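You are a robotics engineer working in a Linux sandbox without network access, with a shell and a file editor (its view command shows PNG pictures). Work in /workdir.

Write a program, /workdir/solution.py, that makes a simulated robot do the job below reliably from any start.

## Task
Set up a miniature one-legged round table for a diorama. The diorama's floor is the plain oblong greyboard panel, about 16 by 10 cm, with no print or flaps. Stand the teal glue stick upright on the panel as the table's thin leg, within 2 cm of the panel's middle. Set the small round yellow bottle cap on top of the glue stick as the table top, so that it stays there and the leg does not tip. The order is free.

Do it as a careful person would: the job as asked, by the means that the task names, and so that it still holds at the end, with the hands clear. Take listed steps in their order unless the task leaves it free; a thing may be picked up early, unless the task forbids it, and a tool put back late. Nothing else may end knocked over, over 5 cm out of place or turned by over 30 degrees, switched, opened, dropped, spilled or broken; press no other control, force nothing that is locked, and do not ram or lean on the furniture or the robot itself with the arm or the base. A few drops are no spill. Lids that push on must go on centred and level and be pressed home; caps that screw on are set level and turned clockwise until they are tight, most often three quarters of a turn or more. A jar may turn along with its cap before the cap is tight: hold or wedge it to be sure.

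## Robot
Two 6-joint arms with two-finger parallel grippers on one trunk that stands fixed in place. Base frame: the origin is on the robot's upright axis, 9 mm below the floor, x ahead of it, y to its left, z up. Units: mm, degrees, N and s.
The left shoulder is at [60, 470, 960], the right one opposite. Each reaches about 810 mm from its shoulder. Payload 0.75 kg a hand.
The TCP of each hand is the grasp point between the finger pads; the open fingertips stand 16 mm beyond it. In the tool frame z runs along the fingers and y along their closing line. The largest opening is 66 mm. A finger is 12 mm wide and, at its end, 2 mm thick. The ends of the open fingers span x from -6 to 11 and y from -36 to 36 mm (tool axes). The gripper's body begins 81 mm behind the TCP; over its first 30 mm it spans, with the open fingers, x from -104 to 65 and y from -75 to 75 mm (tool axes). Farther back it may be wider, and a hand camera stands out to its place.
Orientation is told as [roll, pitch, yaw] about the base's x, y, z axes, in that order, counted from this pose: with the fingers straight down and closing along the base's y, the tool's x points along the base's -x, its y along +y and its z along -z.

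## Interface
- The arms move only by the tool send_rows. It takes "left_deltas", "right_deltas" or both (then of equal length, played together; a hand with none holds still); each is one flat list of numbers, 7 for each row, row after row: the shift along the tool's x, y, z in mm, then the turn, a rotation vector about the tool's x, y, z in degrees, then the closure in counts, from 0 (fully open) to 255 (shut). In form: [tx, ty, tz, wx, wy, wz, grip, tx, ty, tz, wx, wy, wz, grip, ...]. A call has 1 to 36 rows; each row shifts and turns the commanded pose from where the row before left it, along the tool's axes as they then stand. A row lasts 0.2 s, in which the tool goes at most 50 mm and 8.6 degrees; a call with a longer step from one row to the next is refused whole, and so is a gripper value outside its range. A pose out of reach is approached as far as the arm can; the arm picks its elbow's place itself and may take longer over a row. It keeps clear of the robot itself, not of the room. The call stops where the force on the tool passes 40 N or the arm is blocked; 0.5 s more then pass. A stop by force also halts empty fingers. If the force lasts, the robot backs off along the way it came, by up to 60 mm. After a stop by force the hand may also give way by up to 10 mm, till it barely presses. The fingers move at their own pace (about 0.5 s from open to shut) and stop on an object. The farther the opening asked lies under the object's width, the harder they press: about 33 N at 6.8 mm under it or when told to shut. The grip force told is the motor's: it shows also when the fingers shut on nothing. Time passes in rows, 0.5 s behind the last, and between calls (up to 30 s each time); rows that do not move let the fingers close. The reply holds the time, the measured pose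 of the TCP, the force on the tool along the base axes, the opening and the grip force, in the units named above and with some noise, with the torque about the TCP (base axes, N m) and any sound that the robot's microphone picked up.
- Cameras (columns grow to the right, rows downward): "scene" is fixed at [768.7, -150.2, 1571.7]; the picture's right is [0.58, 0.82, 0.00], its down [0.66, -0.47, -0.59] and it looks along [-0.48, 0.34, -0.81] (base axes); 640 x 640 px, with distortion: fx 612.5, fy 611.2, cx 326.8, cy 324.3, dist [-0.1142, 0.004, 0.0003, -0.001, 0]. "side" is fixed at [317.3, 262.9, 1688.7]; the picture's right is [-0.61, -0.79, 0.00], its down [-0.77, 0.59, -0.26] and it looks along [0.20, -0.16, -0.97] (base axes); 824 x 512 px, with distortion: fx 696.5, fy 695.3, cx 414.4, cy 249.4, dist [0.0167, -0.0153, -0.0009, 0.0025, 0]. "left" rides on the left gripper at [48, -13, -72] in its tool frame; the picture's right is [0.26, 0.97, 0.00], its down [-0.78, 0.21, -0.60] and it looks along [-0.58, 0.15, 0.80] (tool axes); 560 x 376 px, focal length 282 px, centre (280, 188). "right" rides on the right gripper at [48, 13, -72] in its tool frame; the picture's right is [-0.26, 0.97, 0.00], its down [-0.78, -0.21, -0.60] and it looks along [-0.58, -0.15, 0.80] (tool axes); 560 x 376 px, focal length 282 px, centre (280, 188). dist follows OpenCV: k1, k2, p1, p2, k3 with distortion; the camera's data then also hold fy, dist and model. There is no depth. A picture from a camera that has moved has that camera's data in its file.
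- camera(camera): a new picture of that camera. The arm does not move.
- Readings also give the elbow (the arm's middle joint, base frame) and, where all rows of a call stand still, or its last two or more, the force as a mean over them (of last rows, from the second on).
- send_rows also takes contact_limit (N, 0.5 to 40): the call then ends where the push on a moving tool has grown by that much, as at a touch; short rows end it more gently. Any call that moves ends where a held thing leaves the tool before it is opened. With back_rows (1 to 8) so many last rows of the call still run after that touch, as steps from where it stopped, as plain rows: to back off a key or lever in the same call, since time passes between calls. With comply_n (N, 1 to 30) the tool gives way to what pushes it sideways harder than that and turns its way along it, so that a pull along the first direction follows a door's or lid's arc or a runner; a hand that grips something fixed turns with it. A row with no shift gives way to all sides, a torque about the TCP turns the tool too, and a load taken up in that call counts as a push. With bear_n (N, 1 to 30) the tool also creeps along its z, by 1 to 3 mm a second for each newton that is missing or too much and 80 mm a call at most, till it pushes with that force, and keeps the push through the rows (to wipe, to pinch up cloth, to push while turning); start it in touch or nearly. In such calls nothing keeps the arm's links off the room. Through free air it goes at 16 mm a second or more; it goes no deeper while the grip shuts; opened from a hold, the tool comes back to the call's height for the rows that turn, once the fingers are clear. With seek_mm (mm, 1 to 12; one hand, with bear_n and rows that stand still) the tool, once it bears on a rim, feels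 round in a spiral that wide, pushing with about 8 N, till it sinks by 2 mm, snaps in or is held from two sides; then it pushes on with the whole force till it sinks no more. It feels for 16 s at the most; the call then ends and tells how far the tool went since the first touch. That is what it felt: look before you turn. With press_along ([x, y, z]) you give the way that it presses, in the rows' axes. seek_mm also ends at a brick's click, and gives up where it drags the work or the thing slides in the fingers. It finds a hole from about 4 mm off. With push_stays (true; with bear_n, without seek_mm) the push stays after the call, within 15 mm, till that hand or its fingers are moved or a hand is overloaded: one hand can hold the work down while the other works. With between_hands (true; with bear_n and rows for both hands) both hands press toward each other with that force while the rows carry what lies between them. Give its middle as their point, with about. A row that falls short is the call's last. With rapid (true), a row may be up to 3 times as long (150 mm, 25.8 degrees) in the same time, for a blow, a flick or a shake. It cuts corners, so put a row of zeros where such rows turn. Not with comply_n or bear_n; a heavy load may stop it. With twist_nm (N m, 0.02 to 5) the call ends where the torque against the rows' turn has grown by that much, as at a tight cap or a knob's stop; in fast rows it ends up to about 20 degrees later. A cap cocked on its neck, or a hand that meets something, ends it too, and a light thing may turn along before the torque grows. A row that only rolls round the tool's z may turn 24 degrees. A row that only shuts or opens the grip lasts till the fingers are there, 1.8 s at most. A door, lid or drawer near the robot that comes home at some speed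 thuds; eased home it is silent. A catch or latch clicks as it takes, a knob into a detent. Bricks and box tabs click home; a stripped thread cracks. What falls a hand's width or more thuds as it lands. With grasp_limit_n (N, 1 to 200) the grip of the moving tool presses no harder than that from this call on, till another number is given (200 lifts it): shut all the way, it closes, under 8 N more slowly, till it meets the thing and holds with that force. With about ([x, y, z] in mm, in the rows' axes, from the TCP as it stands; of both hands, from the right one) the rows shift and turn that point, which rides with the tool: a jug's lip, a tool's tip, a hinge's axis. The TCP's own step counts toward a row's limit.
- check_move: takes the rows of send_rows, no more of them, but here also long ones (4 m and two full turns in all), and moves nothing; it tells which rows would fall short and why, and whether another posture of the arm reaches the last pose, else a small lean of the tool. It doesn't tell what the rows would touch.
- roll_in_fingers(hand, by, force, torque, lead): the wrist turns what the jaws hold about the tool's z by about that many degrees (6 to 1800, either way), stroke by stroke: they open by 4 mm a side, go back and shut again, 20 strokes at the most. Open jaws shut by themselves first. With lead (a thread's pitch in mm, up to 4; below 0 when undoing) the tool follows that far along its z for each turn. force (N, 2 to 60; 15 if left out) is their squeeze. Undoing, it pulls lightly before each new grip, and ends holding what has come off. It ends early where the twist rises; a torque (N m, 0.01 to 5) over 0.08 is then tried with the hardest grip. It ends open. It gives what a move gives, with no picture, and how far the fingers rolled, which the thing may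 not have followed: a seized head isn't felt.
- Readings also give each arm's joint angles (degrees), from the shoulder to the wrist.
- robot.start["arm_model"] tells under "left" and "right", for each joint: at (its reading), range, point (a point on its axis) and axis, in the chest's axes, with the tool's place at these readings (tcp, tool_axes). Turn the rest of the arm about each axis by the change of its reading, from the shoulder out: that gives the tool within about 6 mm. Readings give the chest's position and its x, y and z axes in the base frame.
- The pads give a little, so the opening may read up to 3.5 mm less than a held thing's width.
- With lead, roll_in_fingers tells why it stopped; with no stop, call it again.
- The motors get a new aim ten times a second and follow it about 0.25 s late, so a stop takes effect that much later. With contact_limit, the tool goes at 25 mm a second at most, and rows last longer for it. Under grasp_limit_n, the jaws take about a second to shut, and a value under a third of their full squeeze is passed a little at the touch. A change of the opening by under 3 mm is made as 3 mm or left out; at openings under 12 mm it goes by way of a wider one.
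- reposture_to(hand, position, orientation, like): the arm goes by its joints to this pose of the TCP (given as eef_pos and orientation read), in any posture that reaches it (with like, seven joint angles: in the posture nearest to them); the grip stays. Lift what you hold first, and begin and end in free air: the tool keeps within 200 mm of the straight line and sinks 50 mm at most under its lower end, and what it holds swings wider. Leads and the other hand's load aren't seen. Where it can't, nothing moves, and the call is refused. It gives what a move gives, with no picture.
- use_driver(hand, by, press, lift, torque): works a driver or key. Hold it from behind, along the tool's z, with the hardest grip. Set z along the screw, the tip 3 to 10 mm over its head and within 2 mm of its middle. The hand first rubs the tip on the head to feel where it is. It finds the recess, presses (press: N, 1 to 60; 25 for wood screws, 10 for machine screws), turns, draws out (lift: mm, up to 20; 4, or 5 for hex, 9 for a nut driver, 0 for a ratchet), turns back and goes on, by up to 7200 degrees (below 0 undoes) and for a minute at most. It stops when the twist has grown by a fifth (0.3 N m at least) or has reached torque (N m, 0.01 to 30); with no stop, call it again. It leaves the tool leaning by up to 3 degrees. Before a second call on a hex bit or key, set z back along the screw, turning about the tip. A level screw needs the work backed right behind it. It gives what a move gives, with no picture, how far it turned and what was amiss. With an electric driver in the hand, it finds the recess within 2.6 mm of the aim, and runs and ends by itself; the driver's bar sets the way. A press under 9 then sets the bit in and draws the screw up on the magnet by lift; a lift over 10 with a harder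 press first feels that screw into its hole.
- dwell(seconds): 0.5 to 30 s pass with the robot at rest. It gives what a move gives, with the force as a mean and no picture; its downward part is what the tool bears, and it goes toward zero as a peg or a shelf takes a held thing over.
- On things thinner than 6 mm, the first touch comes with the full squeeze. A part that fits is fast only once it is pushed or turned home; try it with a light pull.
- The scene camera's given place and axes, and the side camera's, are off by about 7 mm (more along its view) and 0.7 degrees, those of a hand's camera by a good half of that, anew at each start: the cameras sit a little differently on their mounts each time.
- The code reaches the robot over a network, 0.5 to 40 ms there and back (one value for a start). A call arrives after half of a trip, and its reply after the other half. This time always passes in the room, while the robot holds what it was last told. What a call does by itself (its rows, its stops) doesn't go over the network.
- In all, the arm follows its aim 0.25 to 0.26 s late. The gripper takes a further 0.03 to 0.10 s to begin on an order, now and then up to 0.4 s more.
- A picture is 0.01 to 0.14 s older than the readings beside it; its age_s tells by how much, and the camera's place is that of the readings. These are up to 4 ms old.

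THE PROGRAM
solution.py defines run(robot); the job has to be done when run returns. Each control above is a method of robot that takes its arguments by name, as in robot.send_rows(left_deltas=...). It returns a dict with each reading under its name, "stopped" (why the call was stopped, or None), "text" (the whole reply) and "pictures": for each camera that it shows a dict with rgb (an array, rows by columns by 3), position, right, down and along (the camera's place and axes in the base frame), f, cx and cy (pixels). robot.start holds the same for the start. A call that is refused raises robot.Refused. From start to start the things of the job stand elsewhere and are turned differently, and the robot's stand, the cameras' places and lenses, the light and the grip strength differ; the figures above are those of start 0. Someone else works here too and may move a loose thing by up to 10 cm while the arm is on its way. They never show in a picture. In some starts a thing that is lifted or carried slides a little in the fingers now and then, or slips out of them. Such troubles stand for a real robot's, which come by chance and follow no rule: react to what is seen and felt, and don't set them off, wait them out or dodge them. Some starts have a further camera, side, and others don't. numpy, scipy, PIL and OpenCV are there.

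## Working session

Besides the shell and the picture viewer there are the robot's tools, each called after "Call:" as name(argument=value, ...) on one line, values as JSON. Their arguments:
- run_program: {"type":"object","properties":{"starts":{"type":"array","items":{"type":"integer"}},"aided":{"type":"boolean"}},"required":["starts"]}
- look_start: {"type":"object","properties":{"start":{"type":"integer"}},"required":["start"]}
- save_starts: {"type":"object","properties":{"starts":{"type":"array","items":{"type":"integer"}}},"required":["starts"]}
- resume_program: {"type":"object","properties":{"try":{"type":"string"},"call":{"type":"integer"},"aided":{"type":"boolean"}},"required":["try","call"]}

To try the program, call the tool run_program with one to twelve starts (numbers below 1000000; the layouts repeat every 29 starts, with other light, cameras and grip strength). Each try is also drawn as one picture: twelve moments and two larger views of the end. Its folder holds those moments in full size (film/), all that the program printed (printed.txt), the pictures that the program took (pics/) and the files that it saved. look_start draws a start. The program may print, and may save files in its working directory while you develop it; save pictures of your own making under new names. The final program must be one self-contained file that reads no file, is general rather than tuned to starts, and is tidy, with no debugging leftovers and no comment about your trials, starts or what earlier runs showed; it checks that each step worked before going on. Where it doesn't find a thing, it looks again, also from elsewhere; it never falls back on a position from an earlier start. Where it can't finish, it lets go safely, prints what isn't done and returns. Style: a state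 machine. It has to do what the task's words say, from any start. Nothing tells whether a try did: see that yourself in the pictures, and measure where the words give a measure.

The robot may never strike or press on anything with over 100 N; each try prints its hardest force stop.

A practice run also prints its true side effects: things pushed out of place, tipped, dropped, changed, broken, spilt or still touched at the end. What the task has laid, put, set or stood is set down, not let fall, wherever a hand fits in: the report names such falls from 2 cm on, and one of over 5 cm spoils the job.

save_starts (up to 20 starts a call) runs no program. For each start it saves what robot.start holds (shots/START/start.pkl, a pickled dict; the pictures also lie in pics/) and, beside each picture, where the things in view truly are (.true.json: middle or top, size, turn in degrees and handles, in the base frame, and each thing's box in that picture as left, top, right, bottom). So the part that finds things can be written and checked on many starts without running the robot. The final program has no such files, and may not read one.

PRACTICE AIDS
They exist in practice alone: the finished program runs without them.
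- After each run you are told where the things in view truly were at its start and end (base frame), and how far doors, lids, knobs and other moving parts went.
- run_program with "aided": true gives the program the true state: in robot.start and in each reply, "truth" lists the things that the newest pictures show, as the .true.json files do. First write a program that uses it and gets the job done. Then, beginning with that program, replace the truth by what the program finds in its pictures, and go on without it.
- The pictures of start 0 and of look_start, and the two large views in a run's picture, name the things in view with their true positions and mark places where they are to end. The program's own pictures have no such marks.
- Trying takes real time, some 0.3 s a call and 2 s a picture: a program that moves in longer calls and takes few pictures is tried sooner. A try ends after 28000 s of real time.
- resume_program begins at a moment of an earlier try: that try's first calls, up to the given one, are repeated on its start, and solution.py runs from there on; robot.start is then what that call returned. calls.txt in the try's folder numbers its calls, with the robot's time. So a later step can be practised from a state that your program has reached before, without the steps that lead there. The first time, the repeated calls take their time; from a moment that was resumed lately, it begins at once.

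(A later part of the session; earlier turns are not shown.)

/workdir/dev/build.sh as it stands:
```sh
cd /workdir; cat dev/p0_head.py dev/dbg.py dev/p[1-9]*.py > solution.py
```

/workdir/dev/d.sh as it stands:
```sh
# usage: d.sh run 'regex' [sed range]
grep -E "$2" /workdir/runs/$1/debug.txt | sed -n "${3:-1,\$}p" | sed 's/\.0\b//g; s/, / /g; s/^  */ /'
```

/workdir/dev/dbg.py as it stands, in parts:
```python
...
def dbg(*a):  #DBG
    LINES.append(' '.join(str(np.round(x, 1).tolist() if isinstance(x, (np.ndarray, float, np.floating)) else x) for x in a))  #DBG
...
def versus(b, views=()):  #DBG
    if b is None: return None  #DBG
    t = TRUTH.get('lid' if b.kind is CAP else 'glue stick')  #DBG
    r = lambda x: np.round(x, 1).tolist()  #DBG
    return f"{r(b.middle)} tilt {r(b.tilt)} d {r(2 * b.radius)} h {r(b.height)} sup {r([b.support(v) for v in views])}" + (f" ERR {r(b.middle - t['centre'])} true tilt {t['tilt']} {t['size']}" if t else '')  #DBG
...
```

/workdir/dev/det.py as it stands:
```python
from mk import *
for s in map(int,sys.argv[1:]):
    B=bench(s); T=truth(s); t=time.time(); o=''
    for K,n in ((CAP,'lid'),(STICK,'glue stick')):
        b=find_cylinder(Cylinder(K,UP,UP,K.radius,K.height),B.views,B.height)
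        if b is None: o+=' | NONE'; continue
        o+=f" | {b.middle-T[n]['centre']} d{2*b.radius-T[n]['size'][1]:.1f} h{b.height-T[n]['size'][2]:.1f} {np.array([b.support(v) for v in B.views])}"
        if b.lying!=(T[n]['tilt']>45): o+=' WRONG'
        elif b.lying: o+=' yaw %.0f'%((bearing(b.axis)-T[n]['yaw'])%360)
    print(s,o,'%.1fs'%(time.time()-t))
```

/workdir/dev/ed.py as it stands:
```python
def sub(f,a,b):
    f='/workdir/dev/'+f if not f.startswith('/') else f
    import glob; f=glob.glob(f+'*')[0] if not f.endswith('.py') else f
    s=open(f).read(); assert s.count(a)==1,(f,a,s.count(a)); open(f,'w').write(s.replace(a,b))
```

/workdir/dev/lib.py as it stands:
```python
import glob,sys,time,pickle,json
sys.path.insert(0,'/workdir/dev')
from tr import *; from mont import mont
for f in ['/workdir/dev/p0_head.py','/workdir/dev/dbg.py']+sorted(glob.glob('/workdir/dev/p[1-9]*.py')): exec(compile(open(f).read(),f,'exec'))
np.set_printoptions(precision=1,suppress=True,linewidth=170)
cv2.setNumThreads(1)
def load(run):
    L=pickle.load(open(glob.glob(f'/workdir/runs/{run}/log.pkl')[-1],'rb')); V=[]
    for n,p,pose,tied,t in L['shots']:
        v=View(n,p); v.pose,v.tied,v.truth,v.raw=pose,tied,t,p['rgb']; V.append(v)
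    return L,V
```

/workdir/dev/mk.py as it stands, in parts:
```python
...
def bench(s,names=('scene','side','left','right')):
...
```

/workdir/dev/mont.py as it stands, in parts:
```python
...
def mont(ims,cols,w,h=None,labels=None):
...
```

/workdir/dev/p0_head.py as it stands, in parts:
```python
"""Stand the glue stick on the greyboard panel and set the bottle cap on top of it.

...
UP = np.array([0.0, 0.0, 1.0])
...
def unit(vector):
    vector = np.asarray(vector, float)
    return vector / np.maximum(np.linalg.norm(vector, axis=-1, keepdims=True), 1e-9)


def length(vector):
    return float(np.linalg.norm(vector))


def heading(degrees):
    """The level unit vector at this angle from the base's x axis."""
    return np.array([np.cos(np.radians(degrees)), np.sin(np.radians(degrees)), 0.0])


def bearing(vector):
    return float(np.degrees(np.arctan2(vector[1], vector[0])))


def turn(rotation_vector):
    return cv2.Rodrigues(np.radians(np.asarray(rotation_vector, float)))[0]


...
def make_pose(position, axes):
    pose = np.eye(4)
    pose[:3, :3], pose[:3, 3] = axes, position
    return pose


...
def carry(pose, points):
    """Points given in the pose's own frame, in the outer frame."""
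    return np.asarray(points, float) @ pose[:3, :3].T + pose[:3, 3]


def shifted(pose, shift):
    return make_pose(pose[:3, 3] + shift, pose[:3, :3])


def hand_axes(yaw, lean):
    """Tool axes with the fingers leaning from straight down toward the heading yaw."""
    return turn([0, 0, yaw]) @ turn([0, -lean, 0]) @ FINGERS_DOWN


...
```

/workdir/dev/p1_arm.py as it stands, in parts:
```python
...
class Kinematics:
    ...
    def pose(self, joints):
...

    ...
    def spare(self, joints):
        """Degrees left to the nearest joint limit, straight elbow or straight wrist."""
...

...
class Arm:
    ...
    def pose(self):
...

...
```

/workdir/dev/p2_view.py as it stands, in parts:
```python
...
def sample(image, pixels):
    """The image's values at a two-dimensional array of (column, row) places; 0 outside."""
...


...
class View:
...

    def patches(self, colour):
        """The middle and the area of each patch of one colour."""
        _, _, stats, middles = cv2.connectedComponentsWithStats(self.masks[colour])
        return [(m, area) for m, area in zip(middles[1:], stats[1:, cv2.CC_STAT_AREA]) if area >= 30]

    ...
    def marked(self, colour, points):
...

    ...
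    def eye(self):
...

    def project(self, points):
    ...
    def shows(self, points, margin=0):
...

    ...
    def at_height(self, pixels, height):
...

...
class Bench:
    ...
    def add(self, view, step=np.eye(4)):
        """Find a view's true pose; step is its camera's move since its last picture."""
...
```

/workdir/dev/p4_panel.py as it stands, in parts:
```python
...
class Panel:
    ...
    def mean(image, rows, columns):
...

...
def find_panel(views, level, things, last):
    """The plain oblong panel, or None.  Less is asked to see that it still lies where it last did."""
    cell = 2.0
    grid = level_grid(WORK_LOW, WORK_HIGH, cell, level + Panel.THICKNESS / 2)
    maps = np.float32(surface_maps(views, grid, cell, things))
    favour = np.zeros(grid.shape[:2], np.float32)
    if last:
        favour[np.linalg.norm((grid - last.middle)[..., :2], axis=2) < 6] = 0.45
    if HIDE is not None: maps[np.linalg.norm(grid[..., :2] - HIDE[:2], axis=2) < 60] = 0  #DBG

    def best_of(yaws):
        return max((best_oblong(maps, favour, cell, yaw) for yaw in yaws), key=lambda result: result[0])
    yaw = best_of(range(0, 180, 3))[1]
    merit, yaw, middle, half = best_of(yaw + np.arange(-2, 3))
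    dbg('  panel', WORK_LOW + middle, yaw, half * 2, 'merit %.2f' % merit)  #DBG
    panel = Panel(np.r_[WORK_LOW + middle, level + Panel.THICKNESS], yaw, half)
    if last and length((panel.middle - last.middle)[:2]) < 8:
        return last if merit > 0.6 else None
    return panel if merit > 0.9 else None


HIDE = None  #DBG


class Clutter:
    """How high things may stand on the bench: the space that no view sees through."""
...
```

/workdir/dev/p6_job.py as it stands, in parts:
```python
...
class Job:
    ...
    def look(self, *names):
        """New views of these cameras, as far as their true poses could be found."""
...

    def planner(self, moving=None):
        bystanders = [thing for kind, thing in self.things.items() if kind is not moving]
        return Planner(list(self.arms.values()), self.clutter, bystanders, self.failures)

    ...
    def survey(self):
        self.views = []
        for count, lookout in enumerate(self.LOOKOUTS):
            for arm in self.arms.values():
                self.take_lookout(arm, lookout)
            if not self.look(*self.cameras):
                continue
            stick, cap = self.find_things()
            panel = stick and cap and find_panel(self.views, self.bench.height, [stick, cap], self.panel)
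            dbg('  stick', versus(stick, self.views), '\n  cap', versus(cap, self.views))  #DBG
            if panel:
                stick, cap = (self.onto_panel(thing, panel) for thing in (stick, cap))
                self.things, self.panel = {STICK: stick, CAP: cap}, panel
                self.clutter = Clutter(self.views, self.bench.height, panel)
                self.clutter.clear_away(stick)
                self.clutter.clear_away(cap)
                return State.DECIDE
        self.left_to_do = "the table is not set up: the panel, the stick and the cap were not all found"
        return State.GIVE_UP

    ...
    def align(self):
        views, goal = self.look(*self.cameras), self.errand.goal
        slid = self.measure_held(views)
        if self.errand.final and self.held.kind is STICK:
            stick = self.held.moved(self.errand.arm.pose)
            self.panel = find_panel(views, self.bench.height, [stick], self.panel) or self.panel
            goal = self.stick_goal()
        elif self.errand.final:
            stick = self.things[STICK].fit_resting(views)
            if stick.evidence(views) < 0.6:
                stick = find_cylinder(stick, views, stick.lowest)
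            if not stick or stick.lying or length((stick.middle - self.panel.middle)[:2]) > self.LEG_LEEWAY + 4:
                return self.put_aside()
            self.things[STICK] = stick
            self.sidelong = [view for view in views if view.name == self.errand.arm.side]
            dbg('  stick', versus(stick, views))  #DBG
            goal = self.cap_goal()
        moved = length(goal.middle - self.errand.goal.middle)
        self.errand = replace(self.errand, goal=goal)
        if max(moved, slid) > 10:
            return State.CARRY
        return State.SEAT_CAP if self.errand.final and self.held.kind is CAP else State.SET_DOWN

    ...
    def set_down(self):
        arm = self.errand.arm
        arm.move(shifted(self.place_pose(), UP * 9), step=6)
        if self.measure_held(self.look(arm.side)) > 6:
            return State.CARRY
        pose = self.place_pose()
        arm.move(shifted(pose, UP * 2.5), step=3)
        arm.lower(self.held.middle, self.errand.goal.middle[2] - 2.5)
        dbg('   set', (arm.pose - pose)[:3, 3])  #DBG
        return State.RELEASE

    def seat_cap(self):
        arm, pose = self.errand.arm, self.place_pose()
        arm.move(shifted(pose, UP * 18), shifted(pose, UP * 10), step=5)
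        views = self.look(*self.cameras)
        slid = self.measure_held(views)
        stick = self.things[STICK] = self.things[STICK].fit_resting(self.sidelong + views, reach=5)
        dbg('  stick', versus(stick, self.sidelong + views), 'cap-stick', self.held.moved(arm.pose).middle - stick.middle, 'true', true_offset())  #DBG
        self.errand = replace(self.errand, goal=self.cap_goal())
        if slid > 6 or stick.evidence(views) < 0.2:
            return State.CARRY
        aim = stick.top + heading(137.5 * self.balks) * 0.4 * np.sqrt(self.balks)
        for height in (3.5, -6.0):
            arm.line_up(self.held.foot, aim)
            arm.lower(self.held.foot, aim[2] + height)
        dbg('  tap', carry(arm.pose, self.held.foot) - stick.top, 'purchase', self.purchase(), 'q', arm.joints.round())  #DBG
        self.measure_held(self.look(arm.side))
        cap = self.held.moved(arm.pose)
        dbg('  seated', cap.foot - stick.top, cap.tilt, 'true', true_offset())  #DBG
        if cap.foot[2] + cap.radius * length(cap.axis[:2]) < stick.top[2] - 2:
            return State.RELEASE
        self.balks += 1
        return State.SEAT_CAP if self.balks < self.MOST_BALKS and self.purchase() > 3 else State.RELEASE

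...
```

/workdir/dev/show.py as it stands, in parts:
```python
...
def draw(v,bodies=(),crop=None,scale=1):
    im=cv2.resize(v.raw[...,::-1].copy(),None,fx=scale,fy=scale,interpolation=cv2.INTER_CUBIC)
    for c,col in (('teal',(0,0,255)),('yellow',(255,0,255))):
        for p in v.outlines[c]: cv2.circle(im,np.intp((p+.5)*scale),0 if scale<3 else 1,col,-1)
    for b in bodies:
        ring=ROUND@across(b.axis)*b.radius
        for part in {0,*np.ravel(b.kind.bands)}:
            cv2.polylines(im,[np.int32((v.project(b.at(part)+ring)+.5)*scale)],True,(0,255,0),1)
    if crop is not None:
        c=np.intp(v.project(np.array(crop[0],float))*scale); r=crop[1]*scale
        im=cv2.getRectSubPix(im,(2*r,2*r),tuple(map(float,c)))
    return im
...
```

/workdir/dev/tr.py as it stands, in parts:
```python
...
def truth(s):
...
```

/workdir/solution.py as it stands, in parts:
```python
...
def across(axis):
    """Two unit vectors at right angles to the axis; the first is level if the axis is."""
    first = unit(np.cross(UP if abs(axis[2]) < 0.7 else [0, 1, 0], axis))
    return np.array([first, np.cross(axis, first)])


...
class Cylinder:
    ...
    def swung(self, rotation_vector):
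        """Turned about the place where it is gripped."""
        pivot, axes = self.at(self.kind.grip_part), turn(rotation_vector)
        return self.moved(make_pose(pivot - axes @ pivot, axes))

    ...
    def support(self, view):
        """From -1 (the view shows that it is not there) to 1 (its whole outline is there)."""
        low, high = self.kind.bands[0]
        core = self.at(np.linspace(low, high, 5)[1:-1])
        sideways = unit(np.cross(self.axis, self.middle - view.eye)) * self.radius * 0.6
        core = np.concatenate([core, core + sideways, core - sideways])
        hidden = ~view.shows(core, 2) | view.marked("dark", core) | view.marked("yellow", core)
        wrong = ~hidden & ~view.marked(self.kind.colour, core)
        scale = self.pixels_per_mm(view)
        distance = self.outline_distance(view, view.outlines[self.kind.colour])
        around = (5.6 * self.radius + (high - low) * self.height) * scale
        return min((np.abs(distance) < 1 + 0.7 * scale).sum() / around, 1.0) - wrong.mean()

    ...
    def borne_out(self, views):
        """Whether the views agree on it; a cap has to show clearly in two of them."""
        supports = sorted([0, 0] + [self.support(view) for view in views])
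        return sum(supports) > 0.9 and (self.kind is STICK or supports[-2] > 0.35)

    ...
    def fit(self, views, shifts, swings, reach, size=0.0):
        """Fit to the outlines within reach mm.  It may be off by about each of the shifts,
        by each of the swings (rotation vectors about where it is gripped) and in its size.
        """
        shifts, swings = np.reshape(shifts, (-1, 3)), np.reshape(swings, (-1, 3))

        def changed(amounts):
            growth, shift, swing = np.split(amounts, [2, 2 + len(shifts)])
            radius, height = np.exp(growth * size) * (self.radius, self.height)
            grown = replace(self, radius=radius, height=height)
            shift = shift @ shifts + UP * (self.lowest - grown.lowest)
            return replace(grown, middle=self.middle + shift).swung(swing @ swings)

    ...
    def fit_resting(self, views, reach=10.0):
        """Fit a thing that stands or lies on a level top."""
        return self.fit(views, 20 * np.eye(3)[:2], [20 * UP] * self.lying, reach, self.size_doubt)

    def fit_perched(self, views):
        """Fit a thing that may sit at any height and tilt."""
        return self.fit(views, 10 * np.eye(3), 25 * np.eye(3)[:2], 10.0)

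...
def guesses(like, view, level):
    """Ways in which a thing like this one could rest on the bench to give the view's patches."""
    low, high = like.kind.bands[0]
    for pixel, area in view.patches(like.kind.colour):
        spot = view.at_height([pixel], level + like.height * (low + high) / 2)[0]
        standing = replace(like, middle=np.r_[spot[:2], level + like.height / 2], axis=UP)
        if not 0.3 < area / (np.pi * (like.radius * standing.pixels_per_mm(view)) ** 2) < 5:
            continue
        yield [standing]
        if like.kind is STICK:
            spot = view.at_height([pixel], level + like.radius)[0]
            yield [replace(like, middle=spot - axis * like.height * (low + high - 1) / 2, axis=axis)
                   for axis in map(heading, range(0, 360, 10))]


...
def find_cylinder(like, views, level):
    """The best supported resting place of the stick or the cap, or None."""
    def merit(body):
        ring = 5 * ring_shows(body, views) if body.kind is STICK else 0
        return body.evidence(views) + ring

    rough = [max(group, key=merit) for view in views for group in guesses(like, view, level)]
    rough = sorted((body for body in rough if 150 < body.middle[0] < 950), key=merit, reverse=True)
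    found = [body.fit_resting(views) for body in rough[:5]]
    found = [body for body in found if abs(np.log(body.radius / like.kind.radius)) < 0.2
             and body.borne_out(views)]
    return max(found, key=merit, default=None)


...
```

```bash
cd /workdir/dev; export OMP_NUM_THREADS=1; cat > p3_things.py <<'E'
# ------------------------------------------------------------------ the stick and the cap

ROUND = np.array([heading(angle)[:2] for angle in range(0, 360, 8)])
QUARTER_TURN = np.array([[0, -1], [1, 0]])


def across(axis):
    """Two unit vectors at right angles to the axis; the first is level if the axis is."""
    first = unit(np.cross(UP if abs(axis[2]) < 0.7 else [0, 1, 0], axis))
    return np.array([first, np.cross(axis, first)])


def hull_sides(pixels):
    """The corners of the pixels' convex hull, and the steps from each to the next."""
    corners = pixels[cv2.convexHull(np.float32(pixels), returnPoints=False)[:, 0]]
    return corners, np.roll(corners, -1, axis=0) - corners


def hull_distance(shape, pixels):
    """How far pixels lie outside the convex hull of a shape (below 0: inside)."""
    corners, sides = hull_sides(shape)
    outward = unit(sides) @ QUARTER_TURN
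    return (pixels @ outward.T - (corners * outward).sum(axis=1)).max(axis=1)


@dataclass(frozen=True)
class Kind:
    name: str
    colour: str
    colour_from: float  # the colour runs from this part of the height to the top
    rounding: float     # of the top edge
    radius: float       # usual size, the first guess for the measured one
    height: float
    grip_part: float    # where it is gripped, as a part of the height
    grip_force: float


STICK = Kind("glue stick", "teal", 0.62, 3.0, 12.3, 96.0, 0.71, 24.0)
CAP = Kind("bottle cap", "yellow", 0.0, 1.5, 15.4, 12.5, 0.5, 18.0)


@dataclass(frozen=True)
class Cylinder:
    kind: Kind
    middle: np.ndarray
    axis: np.ndarray    # from the foot to the top
    radius: float
    height: float
    size_doubt: float = 0.06

    def at(self, part):
        return self.middle + np.multiply.outer((np.asarray(part) - 0.5) * self.height, self.axis)

    @property
    def foot(self):
        return self.at(0.0)

    @property
    def top(self):
        return self.at(1.0)

    @property
    def tilt(self):
        return float(np.degrees(np.arccos(np.clip(self.axis[2], -1, 1))))

    @property
    def lying(self):
        return self.tilt > 60

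    @property
    def lowest(self):
        drop = abs(self.axis[2]) * self.height / 2 + length(self.axis[:2]) * self.radius
        return self.middle[2] - drop

    def moved(self, pose):
        return replace(self, middle=carry(pose, self.middle), axis=pose[:3, :3] @ self.axis)

    def stood_at(self, foot):
        return replace(self, middle=foot + UP * self.height / 2, axis=UP)

    def swung(self, rotation_vector):
        """Turned about the place where it is gripped."""
        pivot, axes = self.at(self.kind.grip_part), turn(rotation_vector)
        return self.moved(make_pose(pivot - axes @ pivot, axes))

    # ---- how it shows in the pictures

    def pixels_per_mm(self, view):
        return view.focal[0] / max((self.middle - view.eye) @ view.pose[:3, 2], 40.0)

    def silhouette(self, view):
        """The corners of the whole thing's outline, with a little to spare."""
        rim = ROUND @ across(self.axis) * (self.radius + 3)
        return np.int32(hull_sides(view.project(np.r_[self.at(-0.03) + rim, self.at(1.03) + rim]))[0])

    def circles(self, view):
        """The pixels of circles round the coloured part: at its lower end and its rounded top."""
        ring, edge = ROUND @ across(self.axis), self.kind.rounding
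        circles = [(self.at(self.kind.colour_from), 0)] + [
            (self.top - self.axis * edge * (1 - np.sin(angle)), edge * (1 - np.cos(angle)))
            for angle in np.radians([0, 30, 60, 90])]
        return view.project(np.array([middle + ring * (self.radius - less) for middle, less in circles]))

    def outline_distance(self, view, pixels):
        """How far pixels lie outside the coloured part."""
        circles = self.circles(view)
        distance = hull_distance(np.concatenate(circles), pixels)
        if self.kind is STICK and (view.eye - self.at(STICK.colour_from)) @ self.axis < 0:
            return np.maximum(distance, -hull_distance(circles[0], pixels))
        return distance

    def traced(self, view):
        """The strongest steps of colour along where the outline is expected."""
        corners, sides = hull_sides(np.concatenate(self.circles(view)))
        way = np.r_[0, np.cumsum(np.linalg.norm(sides, axis=1) + 1e-6)]
        parts, index = np.modf(np.interp(np.arange(min(way[-1], 999)), way, np.arange(len(way))))
        corners, sides = corners[np.intp(index)], sides[np.intp(index)]
        return view.colour_steps(corners + parts[:, None] * sides, unit(sides) @ QUARTER_TURN,
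                                 3 + 1.2 * self.pixels_per_mm(view), self.kind.colour)

    def ring_contrast(self, views, parts):
        """How plainly the stick's thin dark ring shows at one of these parts of its height."""
        total, spokes = 0.0, ROUND @ across(self.axis) * self.radius
        for view in views:
            near_side = spokes[np.argsort(spokes @ (self.middle - view.eye))[:11]]
            points = self.at(np.add.outer([-0.05, 0, 0.05], parts).ravel())[:, None] + near_side
            below, ring, above = np.split(sample(view.soft, view.project(points))[..., 0] + 0.1, 3)
            white = np.minimum(below, above)
            total += max(np.percentile((1 - ring / white) * (white > 0.4), 30, axis=1).max(), 0)
        return total

    def support(self, view):
        """From -1 (the view shows that it is not there) to 1 (its whole outline is there)."""
        core = self.at(np.linspace(self.kind.colour_from, 1, 5)[1:-1])
        sideways = unit(np.cross(self.axis, self.middle - view.eye)) * self.radius * 0.6
        core = np.concatenate([core, core + sideways, core - sideways])
        if not view.shows(core).any():
            return 0.0
        hidden = ~view.shows(core, 2) | view.marked("dark", core) | view.marked("yellow", core)
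        wrong = ~hidden & ~view.marked(self.kind.colour, core)
        scale = self.pixels_per_mm(view)
        distance = self.outline_distance(view, view.outlines[self.kind.colour])
        around = (5.6 * self.radius + (1 - self.kind.colour_from) * self.height) * scale
        return min((np.abs(distance) < 1 + 0.7 * scale).sum() / around, 1.0) - wrong.mean()

    def evidence(self, views):
        return sum(self.support(view) for view in views)

    def borne_out(self, views):
        """Whether the views agree on it; a cap has to show clearly in two of them."""
        supports = sorted([0, 0] + [self.support(view) for view in views])
        return sum(supports) > 0.9 and (self.kind is STICK or supports[-2] > 0.35)

    # ---- fitting it to the pictures

    def fit(self, views, shifts, swings, reach, size=0.0):
        """Fit to the outlines within reach mm.

        It may be off by about each of the shifts, each of the swings, and in its size.
        """
        shifts, swings = np.reshape(shifts, (-1, 3)), np.reshape(swings, (-1, 3))

        def changed(amounts):
            growth, shift, swing = np.split(amounts, [2, 2 + len(shifts)])
            radius, height = np.exp(growth * size) * (self.radius, self.height)
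            grown = replace(self, radius=radius, height=height)
            shift = shift @ shifts + UP * (self.lowest - grown.lowest)
            return replace(grown, middle=self.middle + shift).swung(swing @ swings)

        def misfit(amounts, chosen):
            body, parts = changed(amounts), [amounts]
            for view, pixels, soft in chosen:
                distance = body.outline_distance(view, pixels)
                eased = np.sign(distance) * soft * np.sqrt(np.log1p((distance / soft) ** 2))
                parts.append(eased * min(1.0, 6 / np.sqrt(len(pixels))))
            return np.concatenate(parts)

        amounts = np.zeros(2 + len(shifts) + len(swings))
        for near in (reach, reach / 2, 1.0, 0.5):
            body, chosen = changed(amounts), []
            for view in views:
                fine = self.kind is CAP and near < 3
                pixels = body.traced(view) if fine else view.outlines[self.kind.colour]
                limit = 2 + near * body.pixels_per_mm(view)
                pixels = pixels[np.abs(body.outline_distance(view, pixels)) < limit]
                if len(pixels) >= 8 and view.shows(body.top, -150):
                    chosen.append((view, pixels, limit / 5))
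            amounts = least_squares(misfit, amounts, args=(chosen,), max_nfev=20, ftol=1e-4).x
        return changed(amounts)

    def fit_resting(self, views, reach=10.0):
        """Fit a thing that stands or lies on a level top."""
        return self.fit(views, 20 * np.eye(3)[:2], [20 * UP] * self.lying, reach, self.size_doubt)

    def fit_perched(self, views):
        """Fit a thing that may sit at any height and tilt."""
        return self.fit(views, 10 * np.eye(3), 25 * np.eye(3)[:2], 10.0)

    def fit_held(self, views, tool_axes):
        """Fit a thing that may have slid or pivoted between the fingers; their view comes first."""
        shifts, hinge = (tool_axes * [4, 1, 4]).T, tool_axes[:, 1]
        if self.kind is CAP:
            swings = (tool_axes * [0.5, 4, 0.5]).T
            options = [self.fit(views, shifts, swings / 3, 2.5)] + [
                self.swung(hinge * angle).fit(views, shifts, swings, 12.0) for angle in (0, -18, 18)]
            merits = np.subtract([body.evidence(views) for body in options], [0, 0.1, 0.25, 0.25])
        else:
            options, merits = [], []
            for angle in range(-80, 81, 5):
                body = self.swung(hinge * angle).fit(views[:1], shifts, [], 14.0)
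                merit = body.evidence(views[:1]) + body.evidence(views[1:]) / 4 - min(abs(angle) / 50, 0.2)
                for trim in np.linspace(-3, 3, 13):
                    options.append(body.swung(hinge * trim))
                    merits.append(merit - abs(trim) / 50 + 2 * options[-1].ring_contrast(views, [0.193]))
        dbg('   refit', int(np.argmax(merits)), len(merits), '%.2f' % max(merits))  #DBG
        return options[np.argmax(merits)]


def guesses(like, view, level):
    """Ways in which a thing like this one could rest on the bench to give the view's patches."""
    coloured_middle = like.height * (like.kind.colour_from + 1) / 2
    for pixel, area in view.patches(like.kind.colour):
        standing = like.stood_at(view.at_height([pixel], level + coloured_middle)[0] - UP * coloured_middle)
        if not 0.3 < area / (np.pi * (like.radius * standing.pixels_per_mm(view)) ** 2) < 5:
            continue
        yield [standing]
        if like.kind is STICK:
            spot = view.at_height([pixel], level + like.radius)[0]
            yield [replace(like, middle=spot - axis * (coloured_middle - like.height / 2), axis=axis)
                   for axis in map(heading, range(0, 360, 10))]


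def find_cylinder(like, views, level):
    """The best supported resting place of the stick or the cap, or None."""
    def merit(body):
        ring = body.ring_contrast(views, np.linspace(0.1, 0.3, 15)) if body.kind is STICK else 0
        return body.evidence(views) + 2 * ring

    rough = [max(group, key=merit) for view in views for group in guesses(like, view, level)]
    rough = sorted((body for body in rough if 150 < body.middle[0] < 950), key=merit, reverse=True)
    found = [body.fit_resting(views) for body in rough[:5]]
    found = [body for body in found
             if abs(np.log(body.radius / like.kind.radius)) < 0.2 and body.borne_out(views)]
    return max(found, key=merit, default=None)


E
python - <<'E'
from ed import sub
sub('p2','''    def patches(self, colour):''','''    def colour_steps(self, points, outward, reach, colour):
        """The one strongest step on each short line that leads out of a colour, where there is one."""
        offsets = np.arange(-reach, reach, 0.5)
        lines = points[:, None] + offsets[:, None] * outward[:, None]
        profile = sample(self.soft, lines) @ [[0.3, 0.5], [0.3, 0.5], [0.6, -1]]    # light, tint
        steps = np.linalg.norm(profile[:, 2:] - profile[:, :-2], axis=2)
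        peak = np.maximum(steps - 0.75 * steps.max(axis=1, keepdims=True), 1e-9)
        found = peak @ offsets[1:-1] / peak.sum(axis=1)
        single = peak @ offsets[1:-1] ** 2 / peak.sum(axis=1) - found ** 2 < 1.0
        inside = sample(self.masks[colour], lines - reach * outward[:, None]).any(axis=1)
        clear = self.fixed | sample(1 - self.masks["dark"], lines[:, -3:]).all(axis=1)
        return (points + outward * found[:, None])[single & inside & clear & (steps.max(axis=1) > 0.04)]

    def patches(self, colour):''')
sub('p6','''    def planner(self, moving=None):''','''    def look_all(self):
        """New views of all cameras, that of the working hand first."""
        return self.look(*sorted(self.cameras, key=lambda name: name != self.errand.arm.side))

    def planner(self, moving=None):''')
sub('p6','''        views, goal = self.look(*self.cameras), self.errand.goal''','''        views, goal = self.look_all(), self.errand.goal''')
sub('p6','''        views = self.look(*self.cameras)
        slid''','''        views = self.look_all()
        slid''')
sub('p6','(3.5, -6.0)','(3.5, -5.0)')
sub('p6','self.errand.goal.middle[2] - 2.5','self.errand.goal.middle[2] - 4')
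sub('p6','''        for count, lookout in enumerate(self.LOOKOUTS):''','''        for lookout in self.LOOKOUTS:''')
sub('p6','''            dbg('  stick', versus(stick, self.views), '\\n''','''            if stick and cap and lookout is self.LOOKOUTS[-1]:
                panel = panel or self.panel     # nothing shows that it has moved
            dbg('  stick', versus(stick, self.views), '\\n''')
sub('p4','merit > 0.6 else','merit > 0.4 else')
sub('p4','''    if HIDE is not None: maps[np.linalg.norm(grid[..., :2] - HIDE[:2], axis=2) < 60] = 0  #DBG
''','')
sub('p4','''HIDE = None  #DBG


''','')
sub('show.py','{0,*np.ravel(b.kind.bands)}','{0,b.kind.colour_from,1}')
E
sh build.sh; (python det.py $(seq 0 19) > /tmp/d1 &  python det.py $(seq 20 39) > /tmp/d2; wait); cat /tmp/d1 /tmp/d2 | grep -E 'NONE|WRONG|yaw' | sed 's/  */ /g' | cut -c1-170; cd ..;  sh dev/d.sh 019_start68 '^[A-Z]|plan|close|  stick|tap|seated' | cut -c1-150
```

```text
0 | NONE | NONE 0.6s
1 | NONE | NONE 0.6s
2 | NONE | NONE 0.5s
3 | NONE | NONE 0.3s
4 | NONE | NONE 0.6s
5 | NONE | NONE 0.5s
6 | NONE | NONE 0.5s
7 | NONE | NONE 0.6s
8 | NONE | NONE 0.5s
9 | NONE | NONE 0.6s
10 | NONE | NONE 0.9s
11 | NONE | NONE 0.4s
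12 | NONE | NONE 0.6s
13 | NONE | NONE 0.5s
14 | NONE | NONE 0.8s
15 | NONE | NONE 0.5s
16 | NONE | NONE 0.6s
17 | NONE | NONE 0.4s
18 | NONE | NONE 0.3s
19 | NONE | NONE 0.4s
20 | NONE | NONE 0.7s
21 | NONE | NONE 0.5s
22 | NONE | NONE 0.5s
23 | NONE | NONE 0.5s
24 | NONE | NONE 0.4s
25 | NONE | NONE 0.3s
26 | NONE | NONE 0.6s
27 | NONE | NONE 0.6s
28 | NONE | NONE 0.7s
33 | [ 1.3 -3.3 -3.9] d-1.1 h-0.8 [0.9 0.8 0. 0.8] | [ 1.4 -0.5 -3. ] d0.0 h1.1 [0.7 1. 0.8 0.4] yaw 270 1.1s
34 | [-3.5 -3.7 -0.5] d-1.5 h-0.7 [0.9 0.9 0.5 0.9] | [-4.7 -5.5 -0.1] d0.1 h-0.7 [0.8 1. 0.7 0. ] yaw 269 0.9s
36 | [-2.1 1.8 -1.5] d-1.2 h-0.6 [0.8 0.5 0. 0.8] | [-2.2 2.2 -1.3] d-0.1 h0.3 [0.6 0.9 1. 0. ] yaw 271 0.8s
37 | [2.4 4.2 2.9] d-1.6 h-0.7 [0.9 0.9 0. 0.9] | [1.8 3. 3.2] d-0.3 h1.1 [0.3 1. 0. 0. ] yaw 270 0.6s
38 | [ 4.4 -1.7 1.1] d-1.2 h-0.8 [0.8 0.8 0. 0.9] | [3.8 1.2 1.3] d-0.4 h-5.4 [0.9 1. 0.9 0. ] yaw 271 0.8s
39 | [-0.3 -2.2 -0.4] d-1.3 h-0.7 [0.9 0.9 0. 0.9] | [ 0.1 -1.5 0.3] d-0.2 h0.2 [0.7 1. 1. 0. ] yaw 270 0.8s
BEGIN 0 s
SURVEY 2 s
 stick [523.4 227.1 801.2] tilt 90 d 23.4 h 104.2 sup [0.4 1 0 1] ERR [1.4 -1.9 -2.8] true tilt 90 [24 24 104] 
DECIDE 9 s
 plan glue stick 3.1 left -60 2.1 to [428.7 180.5 843.6] [0 0 1] True
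APPROACH 9 s
 close [523.6 226.8 801.2] tilt 90 d 23.4 h 104.9 sup [0.4 1 0 1 1] ERR [1.6 -2.2 -2.8] true tilt 90 [24 24 104]
 close [524.6 228.4 801.1] tilt 90 d 23.3 h 104.7 sup [0.4 1 0 1 1 -0.9] ERR [-65.4 27.4 -3.9] true tilt 90 [24 24 104]
RECOVER 11 s
SURVEY 11 s
 stick [592.5 199.3 800.2] tilt 90 d 23.5 h 104.9 sup [0.5 1 1 1] ERR [2.5 -1.7 -4.8] true tilt 90 [24 24 104] 
DECIDE 19 s
 plan glue stick 2.7 left -60 1.7 to [428.7 180.5 843.9] [0 0 1] True
APPROACH 20 s
 close [592.6 198.9 800.2] tilt 90 d 23.5 h 105.2 sup [0.5 1 1 1 1] ERR [2.6 -2.1 -4.8] true tilt 90 [24 24 104]
 close [592.9 198.8 800.2] tilt 90 d 23.5 h 106 sup [0.5 1 1 1 1 1] ERR [2.9 -2.2 -4.8] true tilt 90 [24 24 104]
GRASP 22 s
CARRY 22 s
ALIGN 22 s
SET_DOWN 29 s
RELEASE 30 s
SURVEY 30 s
 stick [427.8 179 841.4] tilt 0 d 23.5 h 106 sup [0.7 1 0 0.6] ERR [0.8 -1 -4.6] true tilt 0 [24 24 104] 
DECIDE 38 s
 plan bottle cap 1.6 left -30 1.1 to [427.7 179 902.1] [0 0 1] True
APPROACH 38 s
 close [496.4 -2.4 794.5] tilt 0 d 30.4 h 12.2 sup [0.9 0.8 0.8 0.8 0.8] ERR [1.4 -2.4 -4.5] true tilt 0 [32 32 13]
 close [496.4 -2.4 794.5] tilt 0 d 30.3 h 12.2 sup [0.9 0.8 0.8 0.8 0.8 0.5] ERR [1.4 -2.4 -4.5] true tilt 0 [32 32 13]
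GRASP 39 s
CARRY 40 s
ALIGN 40 s
CARRY 44 s
ALIGN 44 s
SET_DOWN 46 s
RELEASE 47 s
SURVEY 47 s
 stick [427.8 179 841.3] tilt 0 d 23.4 h 105.8 sup [0.7 1 0 0.6] ERR [0.8 -1 -4.7] true tilt 0 [24 24 104] 
DECIDE 54 s
 plan bottle cap 0.9 left -30 0.4 to [427.7 179 901.9] [0 0 1] True
APPROACH 54 s
 close [429.5 59.6 794.5] tilt 0 d 30.4 h 12.2 sup [0.9 0.8 0 0.6 0.9] ERR [0.5 -2.4 -4.5] true tilt 0 [32 32 13]
 close [429.5 59.7 794.5] tilt 0 d 30.4 h 12.2 sup [0.9 0.8 0 0.6 0.9 0.6] ERR [0.5 -2.3 -4.5] true tilt 0 [32 32 13]
GRASP 56 s
CARRY 56 s
ALIGN 56 s
CARRY 60 s
ALIGN 61 s
SET_DOWN 63 s
RELEASE 64 s
SURVEY 64 s
 stick [427.7 179.1 841.2] tilt 0 d 23.4 h 105.6 sup [0.7 1 0 0.6] ERR [0.7 -0.9 -4.8] true tilt 0 [24 24 104] 
DECIDE 71 s
 plan bottle cap 0.9 left 15 0.5 to [427.7 179.1 901.8] [0 0 1] True
APPROACH 72 s
 close [429.7 1.4 794.5] tilt 0 d 30.5 h 12.2 sup [0.9 0.8 0.1 0.7 0.9] ERR [0.7 -2.6 -4.5] true tilt 0 [32 32 13]
 close [429.6 1.5 794.5] tilt 0 d 30.6 h 12.3 sup [0.9 0.8 0.2 0.7 0.9 0.3] ERR [0.6 -2.5 -4.5] true tilt 0 [32 32 13]
GRASP 74 s
CARRY 74 s
ALIGN 74 s
 stick [427.4 178.7 842.8] tilt 0 d 23.4 h 104.9 sup [0.8 1 0 0.1] ERR [0.4 -1.3 -3.2] true tilt 0 [24 24 104]
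SEAT_CAP 77 s
 stick [427.6 178.8 842.7] tilt 0 d 23.4 h 104.6 sup [1 0.8 0.6 0 -0.4] ERR [0.6 -1.2 -3.3] true tilt 0 [24 24 104] cap-stick [-0.5 -0.4 68.8] true [0
 tap [-0.9 0.5 -6.6] purchase 10.7 q [-39 30 83 1 56 -8]
 seated [-1 0.5 -6] 2.5 true [0 0 52]
RELEASE 81 s
SURVEY 81 s
 stick [428.3 178.3 842.5] tilt 0 d 23.4 h 104.2 sup [0.5 0.1 0 0] ERR [1.3 -1.7 -3.5] true tilt 0 [24 24 104] 
DECIDE 87 s
```

```bash
cd /workdir/dev; export OMP_NUM_THREADS=1; cat mk.py; ls -la /tmp/*.pkl ../cache 2>/dev/null | head -5; sh d.sh 019_start68 '' | awk '/^ALIGN 40/,/^SET_DOWN 46/' | cut -c1-200; python - <<'E'
from show import *
L,V=load('019_start68'); idx=[i for i,v in enumerate(V) if v.truth['tag']=='ALIGN'][4:8]
cv2.imwrite('/workdir/v/a.png',mont([draw(V[i]) for i in idx],2,560,376,[f"{i} {V[i].name}" for i in idx]))
E
```

```text
from lib import *
import os
def bench(s,names=('scene','side','left','right')):
    S=start(s); B=Bench(800.)
    f=f'/tmp/b_{s}_{len(names)}.pkl'
    if os.path.exists(f):
        B.height,P=pickle.load(open(f,'rb'))
        for n,p in zip(names,P):
            v=View(n,S['pictures'][n]); v.pose,v.tied=p; B.views.append(v)
        return B
    for n in names: B.add(View(n,S['pictures'][n]))
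    pickle.dump((B.height,[(v.pose,v.tied) for v in B.views]),open(f,'wb'))
    return B
-rw-r--r-- 1 agent agent 643 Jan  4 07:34 /tmp/b_0_3.pkl
-rw-r--r-- 1 agent agent 806 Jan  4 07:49 /tmp/b_0_4.pkl
-rw-r--r-- 1 agent agent 643 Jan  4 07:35 /tmp/b_10_3.pkl
-rw-r--r-- 1 agent agent 806 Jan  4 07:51 /tmp/b_10_4.pkl
-rw-r--r-- 1 agent agent 643 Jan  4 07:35 /tmp/b_11_3.pkl
ALIGN 40 s
 view 30 left True [(25 142 148) (17 118 126) (23 126 148)] 788.4 [0.1 1 -1 0.4 1.2 -1.7]
 mount right [1.7 -0.7 -5.1] 1.4
 view 31 right True [(19 642 659) (2 313 329) (7 256 268) (29 239 247)] 788.4 [-0.7 0.4 0.8 -0.1 0.1 0.6]
 refit gain -0.01
 held [0.3 0.6 13.3] [28.6 -0.1 -49.6] tilt 0.5 [0.4 0.1 0 0.8] gap 30.4 [455.2 155.3 930.1] tilt 0.5 d 30.3 h 12.2 sup [] ERR [1.2 -1.7 -3.9] true tilt 0 [32 32 13]
CARRY 44 s
 route lift 44.9 0 0
 move left [423.3 58.2 833.8] miss [-2.5 -1.4 -1.5] [-0.2 0.1 0.1] F 6 q [-59 54 62 33 61 87]
ALIGN 44 s
 view 34 left True [(7 34 37) (29 38 38) (26 79 83)] 788.4 [0.3 1 -1 0.4 1 -1.7]
 mount right [1.7 -0.7 -5.1] 1.4
 view 35 right True [(31 654 678) (2 297 322) (7 252 263) (29 237 244)] 788.4 [-0.6 0.4 0.8 -0.1 0 0.7]
 refit gain 0.33
 held [0.1 0.6 13.4] [36.9 -0.1 -43.8] tilt 10.3 [0.6 -0.2 0 -0.3] gap 30.4 [428.8 59 820.7] tilt 10.3 d 30.3 h 12.2 sup [] ERR [0.8 -2 -4.3] true tilt 0 [32 32 13]
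SET_DOWN 46 s
```

View /workdir/v/a.png

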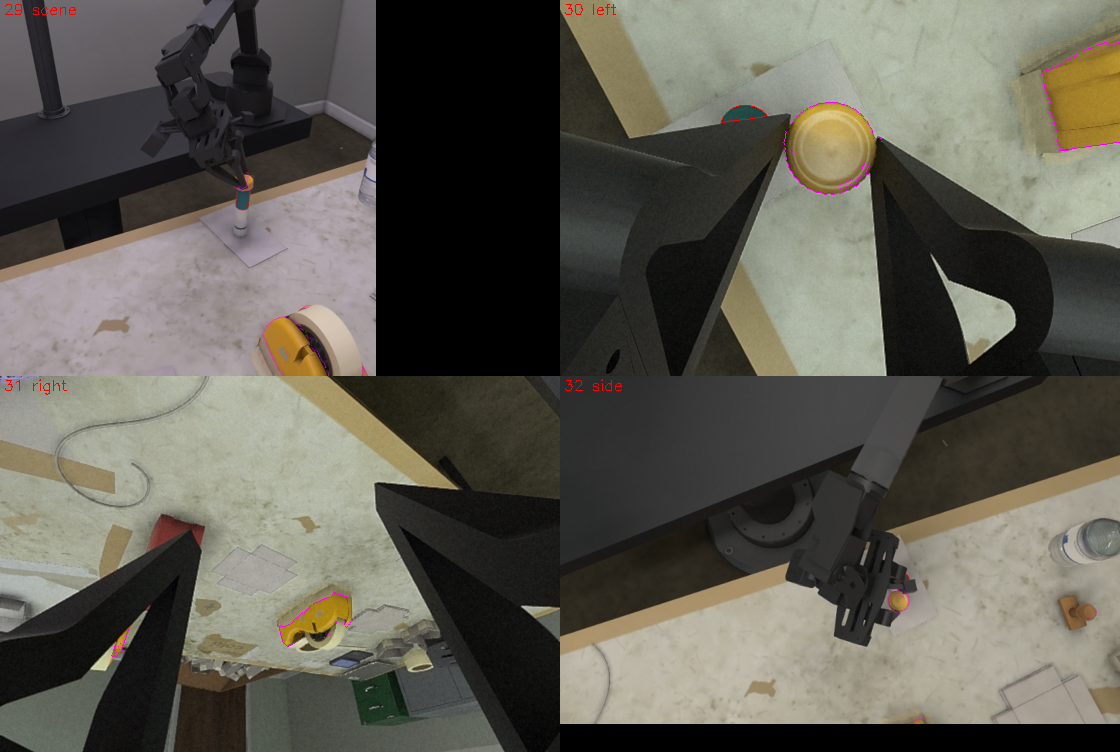

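```bash
cd /workdir/dev; export OMP_NUM_THREADS=1; rm /tmp/b_*_4.pkl; python - <<'E'
from ed import sub
sub('p6','''        if self.errand.final and self.held.kind is CAP:     # stop short, or the cap hides the stick
            goal = shifted(goal, 38 * goal[:3, 1] * np.sign((arm.pose - goal)[:3, 3] @ goal[:3, 1]))
''','''        if self.errand.final and self.held.kind is CAP:     # keep aside, or the cap hides the stick
            picture_down = (goal @ arm.mount)[:3, 1] * [1, 1, 0]
            goal = shifted(goal, 38 * picture_down * length(picture_down) ** 2)
''')
sub('p6','''        goal = make_pose([x, sign * y, self.bench.height + height], hand_axes(-sign * yaw, lean))
''','''        position, yaw = np.array([x, sign * y, self.bench.height + height]), -sign * yaw
        if self.panel and lookout is self.LOOKOUTS[0]:
            yaw = bearing(self.panel.middle - position)
        goal = make_pose(position, hand_axes(yaw, lean))
''')
sub('p2','''        dark = (self.soft''','''        yellow = ndimage.binary_fill_holes(yellow)      # glare
        dark = (self.soft''')
E
sh build.sh; python - <<'E'
from show import *
L,V=load('019_start68')
ims=[]
for i in (30,34):
    v=V[i]; im=draw(v); im[v.masks['yellow']>0]//=2; ims.append(im[60:240,170:370])
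cv2.imwrite('/workdir/v/a.png',np.hstack(ims))
E
(python det.py $(seq 0 19) > /tmp/d1 &  python det.py $(seq 20 39) > /tmp/d2; wait); cat /tmp/d1 /tmp/d2 | grep -E 'NONE|WRONG|yaw' | sed 's/  */ /g' | cut -c1-170
```

```text
4 | [-1.5 4.7 5.4] d-1.6 h-0.7 [0.9 0.8 0.2 0.9] | [-1.9 2.7 6.2] d-0.1 h-0.4 [0.7 0.8 0.7 0.1] yaw 270 1.4s
5 | [ 0.6 1.5 -0.6] d-2.0 h-0.6 [0.9 0.9 0. 0.9] | [-1.8 0.7 -0.2] d0.1 h0.6 [0.7 1. 0.8 0. ] yaw 270 1.0s
7 | [2.7 0.3 3.2] d-1.8 h-0.8 [0.8 0.7 0. 0.9] | [ 2.7 -0.7 3.4] d-0.5 h0.5 [0.8 0.8 1. 0. ] yaw 271 1.0s
8 | [-0.6 0.1 -0.5] d-1.4 h-0.9 [0.8 0.7 0. 0.8] | [ 0.1 2. -0.3] d-0.5 h0.9 [1. 1. 0.3 0. ] yaw 269 1.1s
9 | [ 2.3 -2. -5.2] d-1.5 h-0.9 [0.8 0.9 0. 0.9] | [ 3.1 -0.8 -4.8] d-0.2 h0.8 [0.7 1. 0. 0. ] yaw 270 0.7s
10 | [-3.3 -0.3 6.8] d-1.5 h-0.8 [0.9 0.8 0.8 0.2] | [-4.1 -3. 7.4] d-0.5 h-0.8 [0.6 0.9 1. 0. ] yaw 270 0.9s
20 | [-1.4 2.4 1. ] d-1.2 h-0.6 [0.9 0.9 0. 0.9] | [-2.1 4.2 1.5] d0.3 h0.4 [0.9 1. 0.8 0. ] yaw 270 1.0s
23 | [-0.9 0.5 1.2] d-1.5 h-0.8 [0.9 0.7 0. 1. ] | [-0.7 -1.5 2.2] d0.2 h-0.4 [0.8 1. 1. 0. ] yaw 270 0.9s
25 | [-1.9 -2.7 -1.4] d-1.5 h-0.9 [0.8 0.9 0. 0.9] | [-2.8 -1.8 -1.7] d0.4 h-0.2 [1. 0.8 0. 0. ] yaw 270 0.6s
26 | [-2.6 2.5 3.2] d-1.6 h-0.7 [0.9 0.8 0. 0.9] | [-1.3 1.8 2.7] d0.3 h-0.2 [0.8 0.9 1. 0. ] yaw 270 1.1s
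28 | [-2.2 1.1 -2.4] d-1.2 h-0.8 [0.9 0.9 0. 0.8] | [-2.3 2.9 -2.1] d-0.2 h1.2 [0.9 1. 0.6 0. ] yaw 269 1.0s
33 | [ 1.3 -3.3 -3.9] d-1.1 h-0.8 [0.9 0.8 0. 0.8] | [ 1.4 -0.5 -3. ] d0.0 h1.1 [0.7 1. 0.8 0.4] yaw 270 1.2s
34 | [-3.5 -3.7 -0.5] d-1.5 h-0.7 [0.9 0.9 0.5 0.9] | [-4.7 -5.5 -0.1] d0.1 h-0.7 [0.8 1. 0.7 0. ] yaw 269 0.9s
36 | [-2.1 1.8 -1.5] d-1.2 h-0.6 [0.8 0.5 0. 0.8] | [-2.2 2.2 -1.3] d-0.1 h0.3 [0.6 0.9 1. 0. ] yaw 271 0.9s
37 | [2.4 4.2 2.9] d-1.6 h-0.7 [0.9 0.9 0. 0.9] | [1.8 3. 3.2] d-0.3 h1.1 [0.3 1. 0. 0. ] yaw 270 0.6s
38 | [ 4.4 -1.7 1.1] d-1.2 h-0.8 [0.8 0.8 0. 0.9] | [3.8 1.2 1.3] d-0.4 h-5.4 [0.9 1. 0.9 0. ] yaw 271 0.9s
39 | [-0.3 -2.2 -0.4] d-1.3 h-0.7 [0.9 0.9 0. 0.9] | [ 0.1 -1.5 0.3] d-0.2 h0.2 [0.7 1. 1. 0. ] yaw 270 0.8s
```

View /workdir/v/a.png

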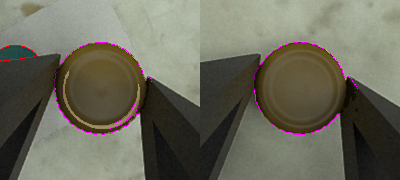

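```bash
cd /workdir/dev; python - <<'E'
from ed import sub
sub('p2','''        yellow = ndimage.binary_fill_holes(yellow)      # glare
''','''        yellow = ndimage.binary_fill_holes(yellow) & (blue < 0.92 * green)      # with its glare
''')
E
sh build.sh
cat > sum.py <<'E'
import sys,glob,re,pickle,numpy as np
for d in sorted(glob.glob('/workdir/runs/%s*'%sys.argv[1])):
    try: T=open(d+'/debug.txt').read().split('\n')
    except OSError: continue
    o=[]
    for l in T:
        w=l.split()
        if not w: continue
        l=re.sub(r'\.0\b','',l).replace(', ',' ')
        if w[0]=='plan': m=re.match(r'\s*plan \w+ (\w+) (\S+) (\w+) (\S+).* (\w+)$',l); o.append(f"\n    {m[1]} {m[3][0]}{m[4]} c{m[2]}{'' if m[5]=='True' else ' relay'}:")
        elif w[0]=='panel': o.append('p'+w[-1])
        elif w[0]=='held': m=re.search(r'tilt (\S+) \[(\S*?)[ \]].*?(?:true tilt (\d+).*)?$',l); o.append(f"t{m[1]}/{m[3] or ''}({m[2]})")
        elif w[0]=='set': o.append(l.strip())
        elif w[0]=='tap': m=re.search(r'(\[.*?\]) purchase (\S+) q \[\S+ \S+ (\S+)',l); o.append(f"TAP{m[1]}g{m[2]}b{m[3]}")
        elif w[0] in('RECOVER','GIVE_UP','STOP','REFUSED'): o.append(w[0])
        elif w[0]=='view' and w[3]=='False' and int(w[1])>3: o.append('untied'+w[1])
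        elif w[0]=='verdict': v=l
    print(d.split('/')[-1],' '.join(o),v)
E
```

```text
(no output)
```

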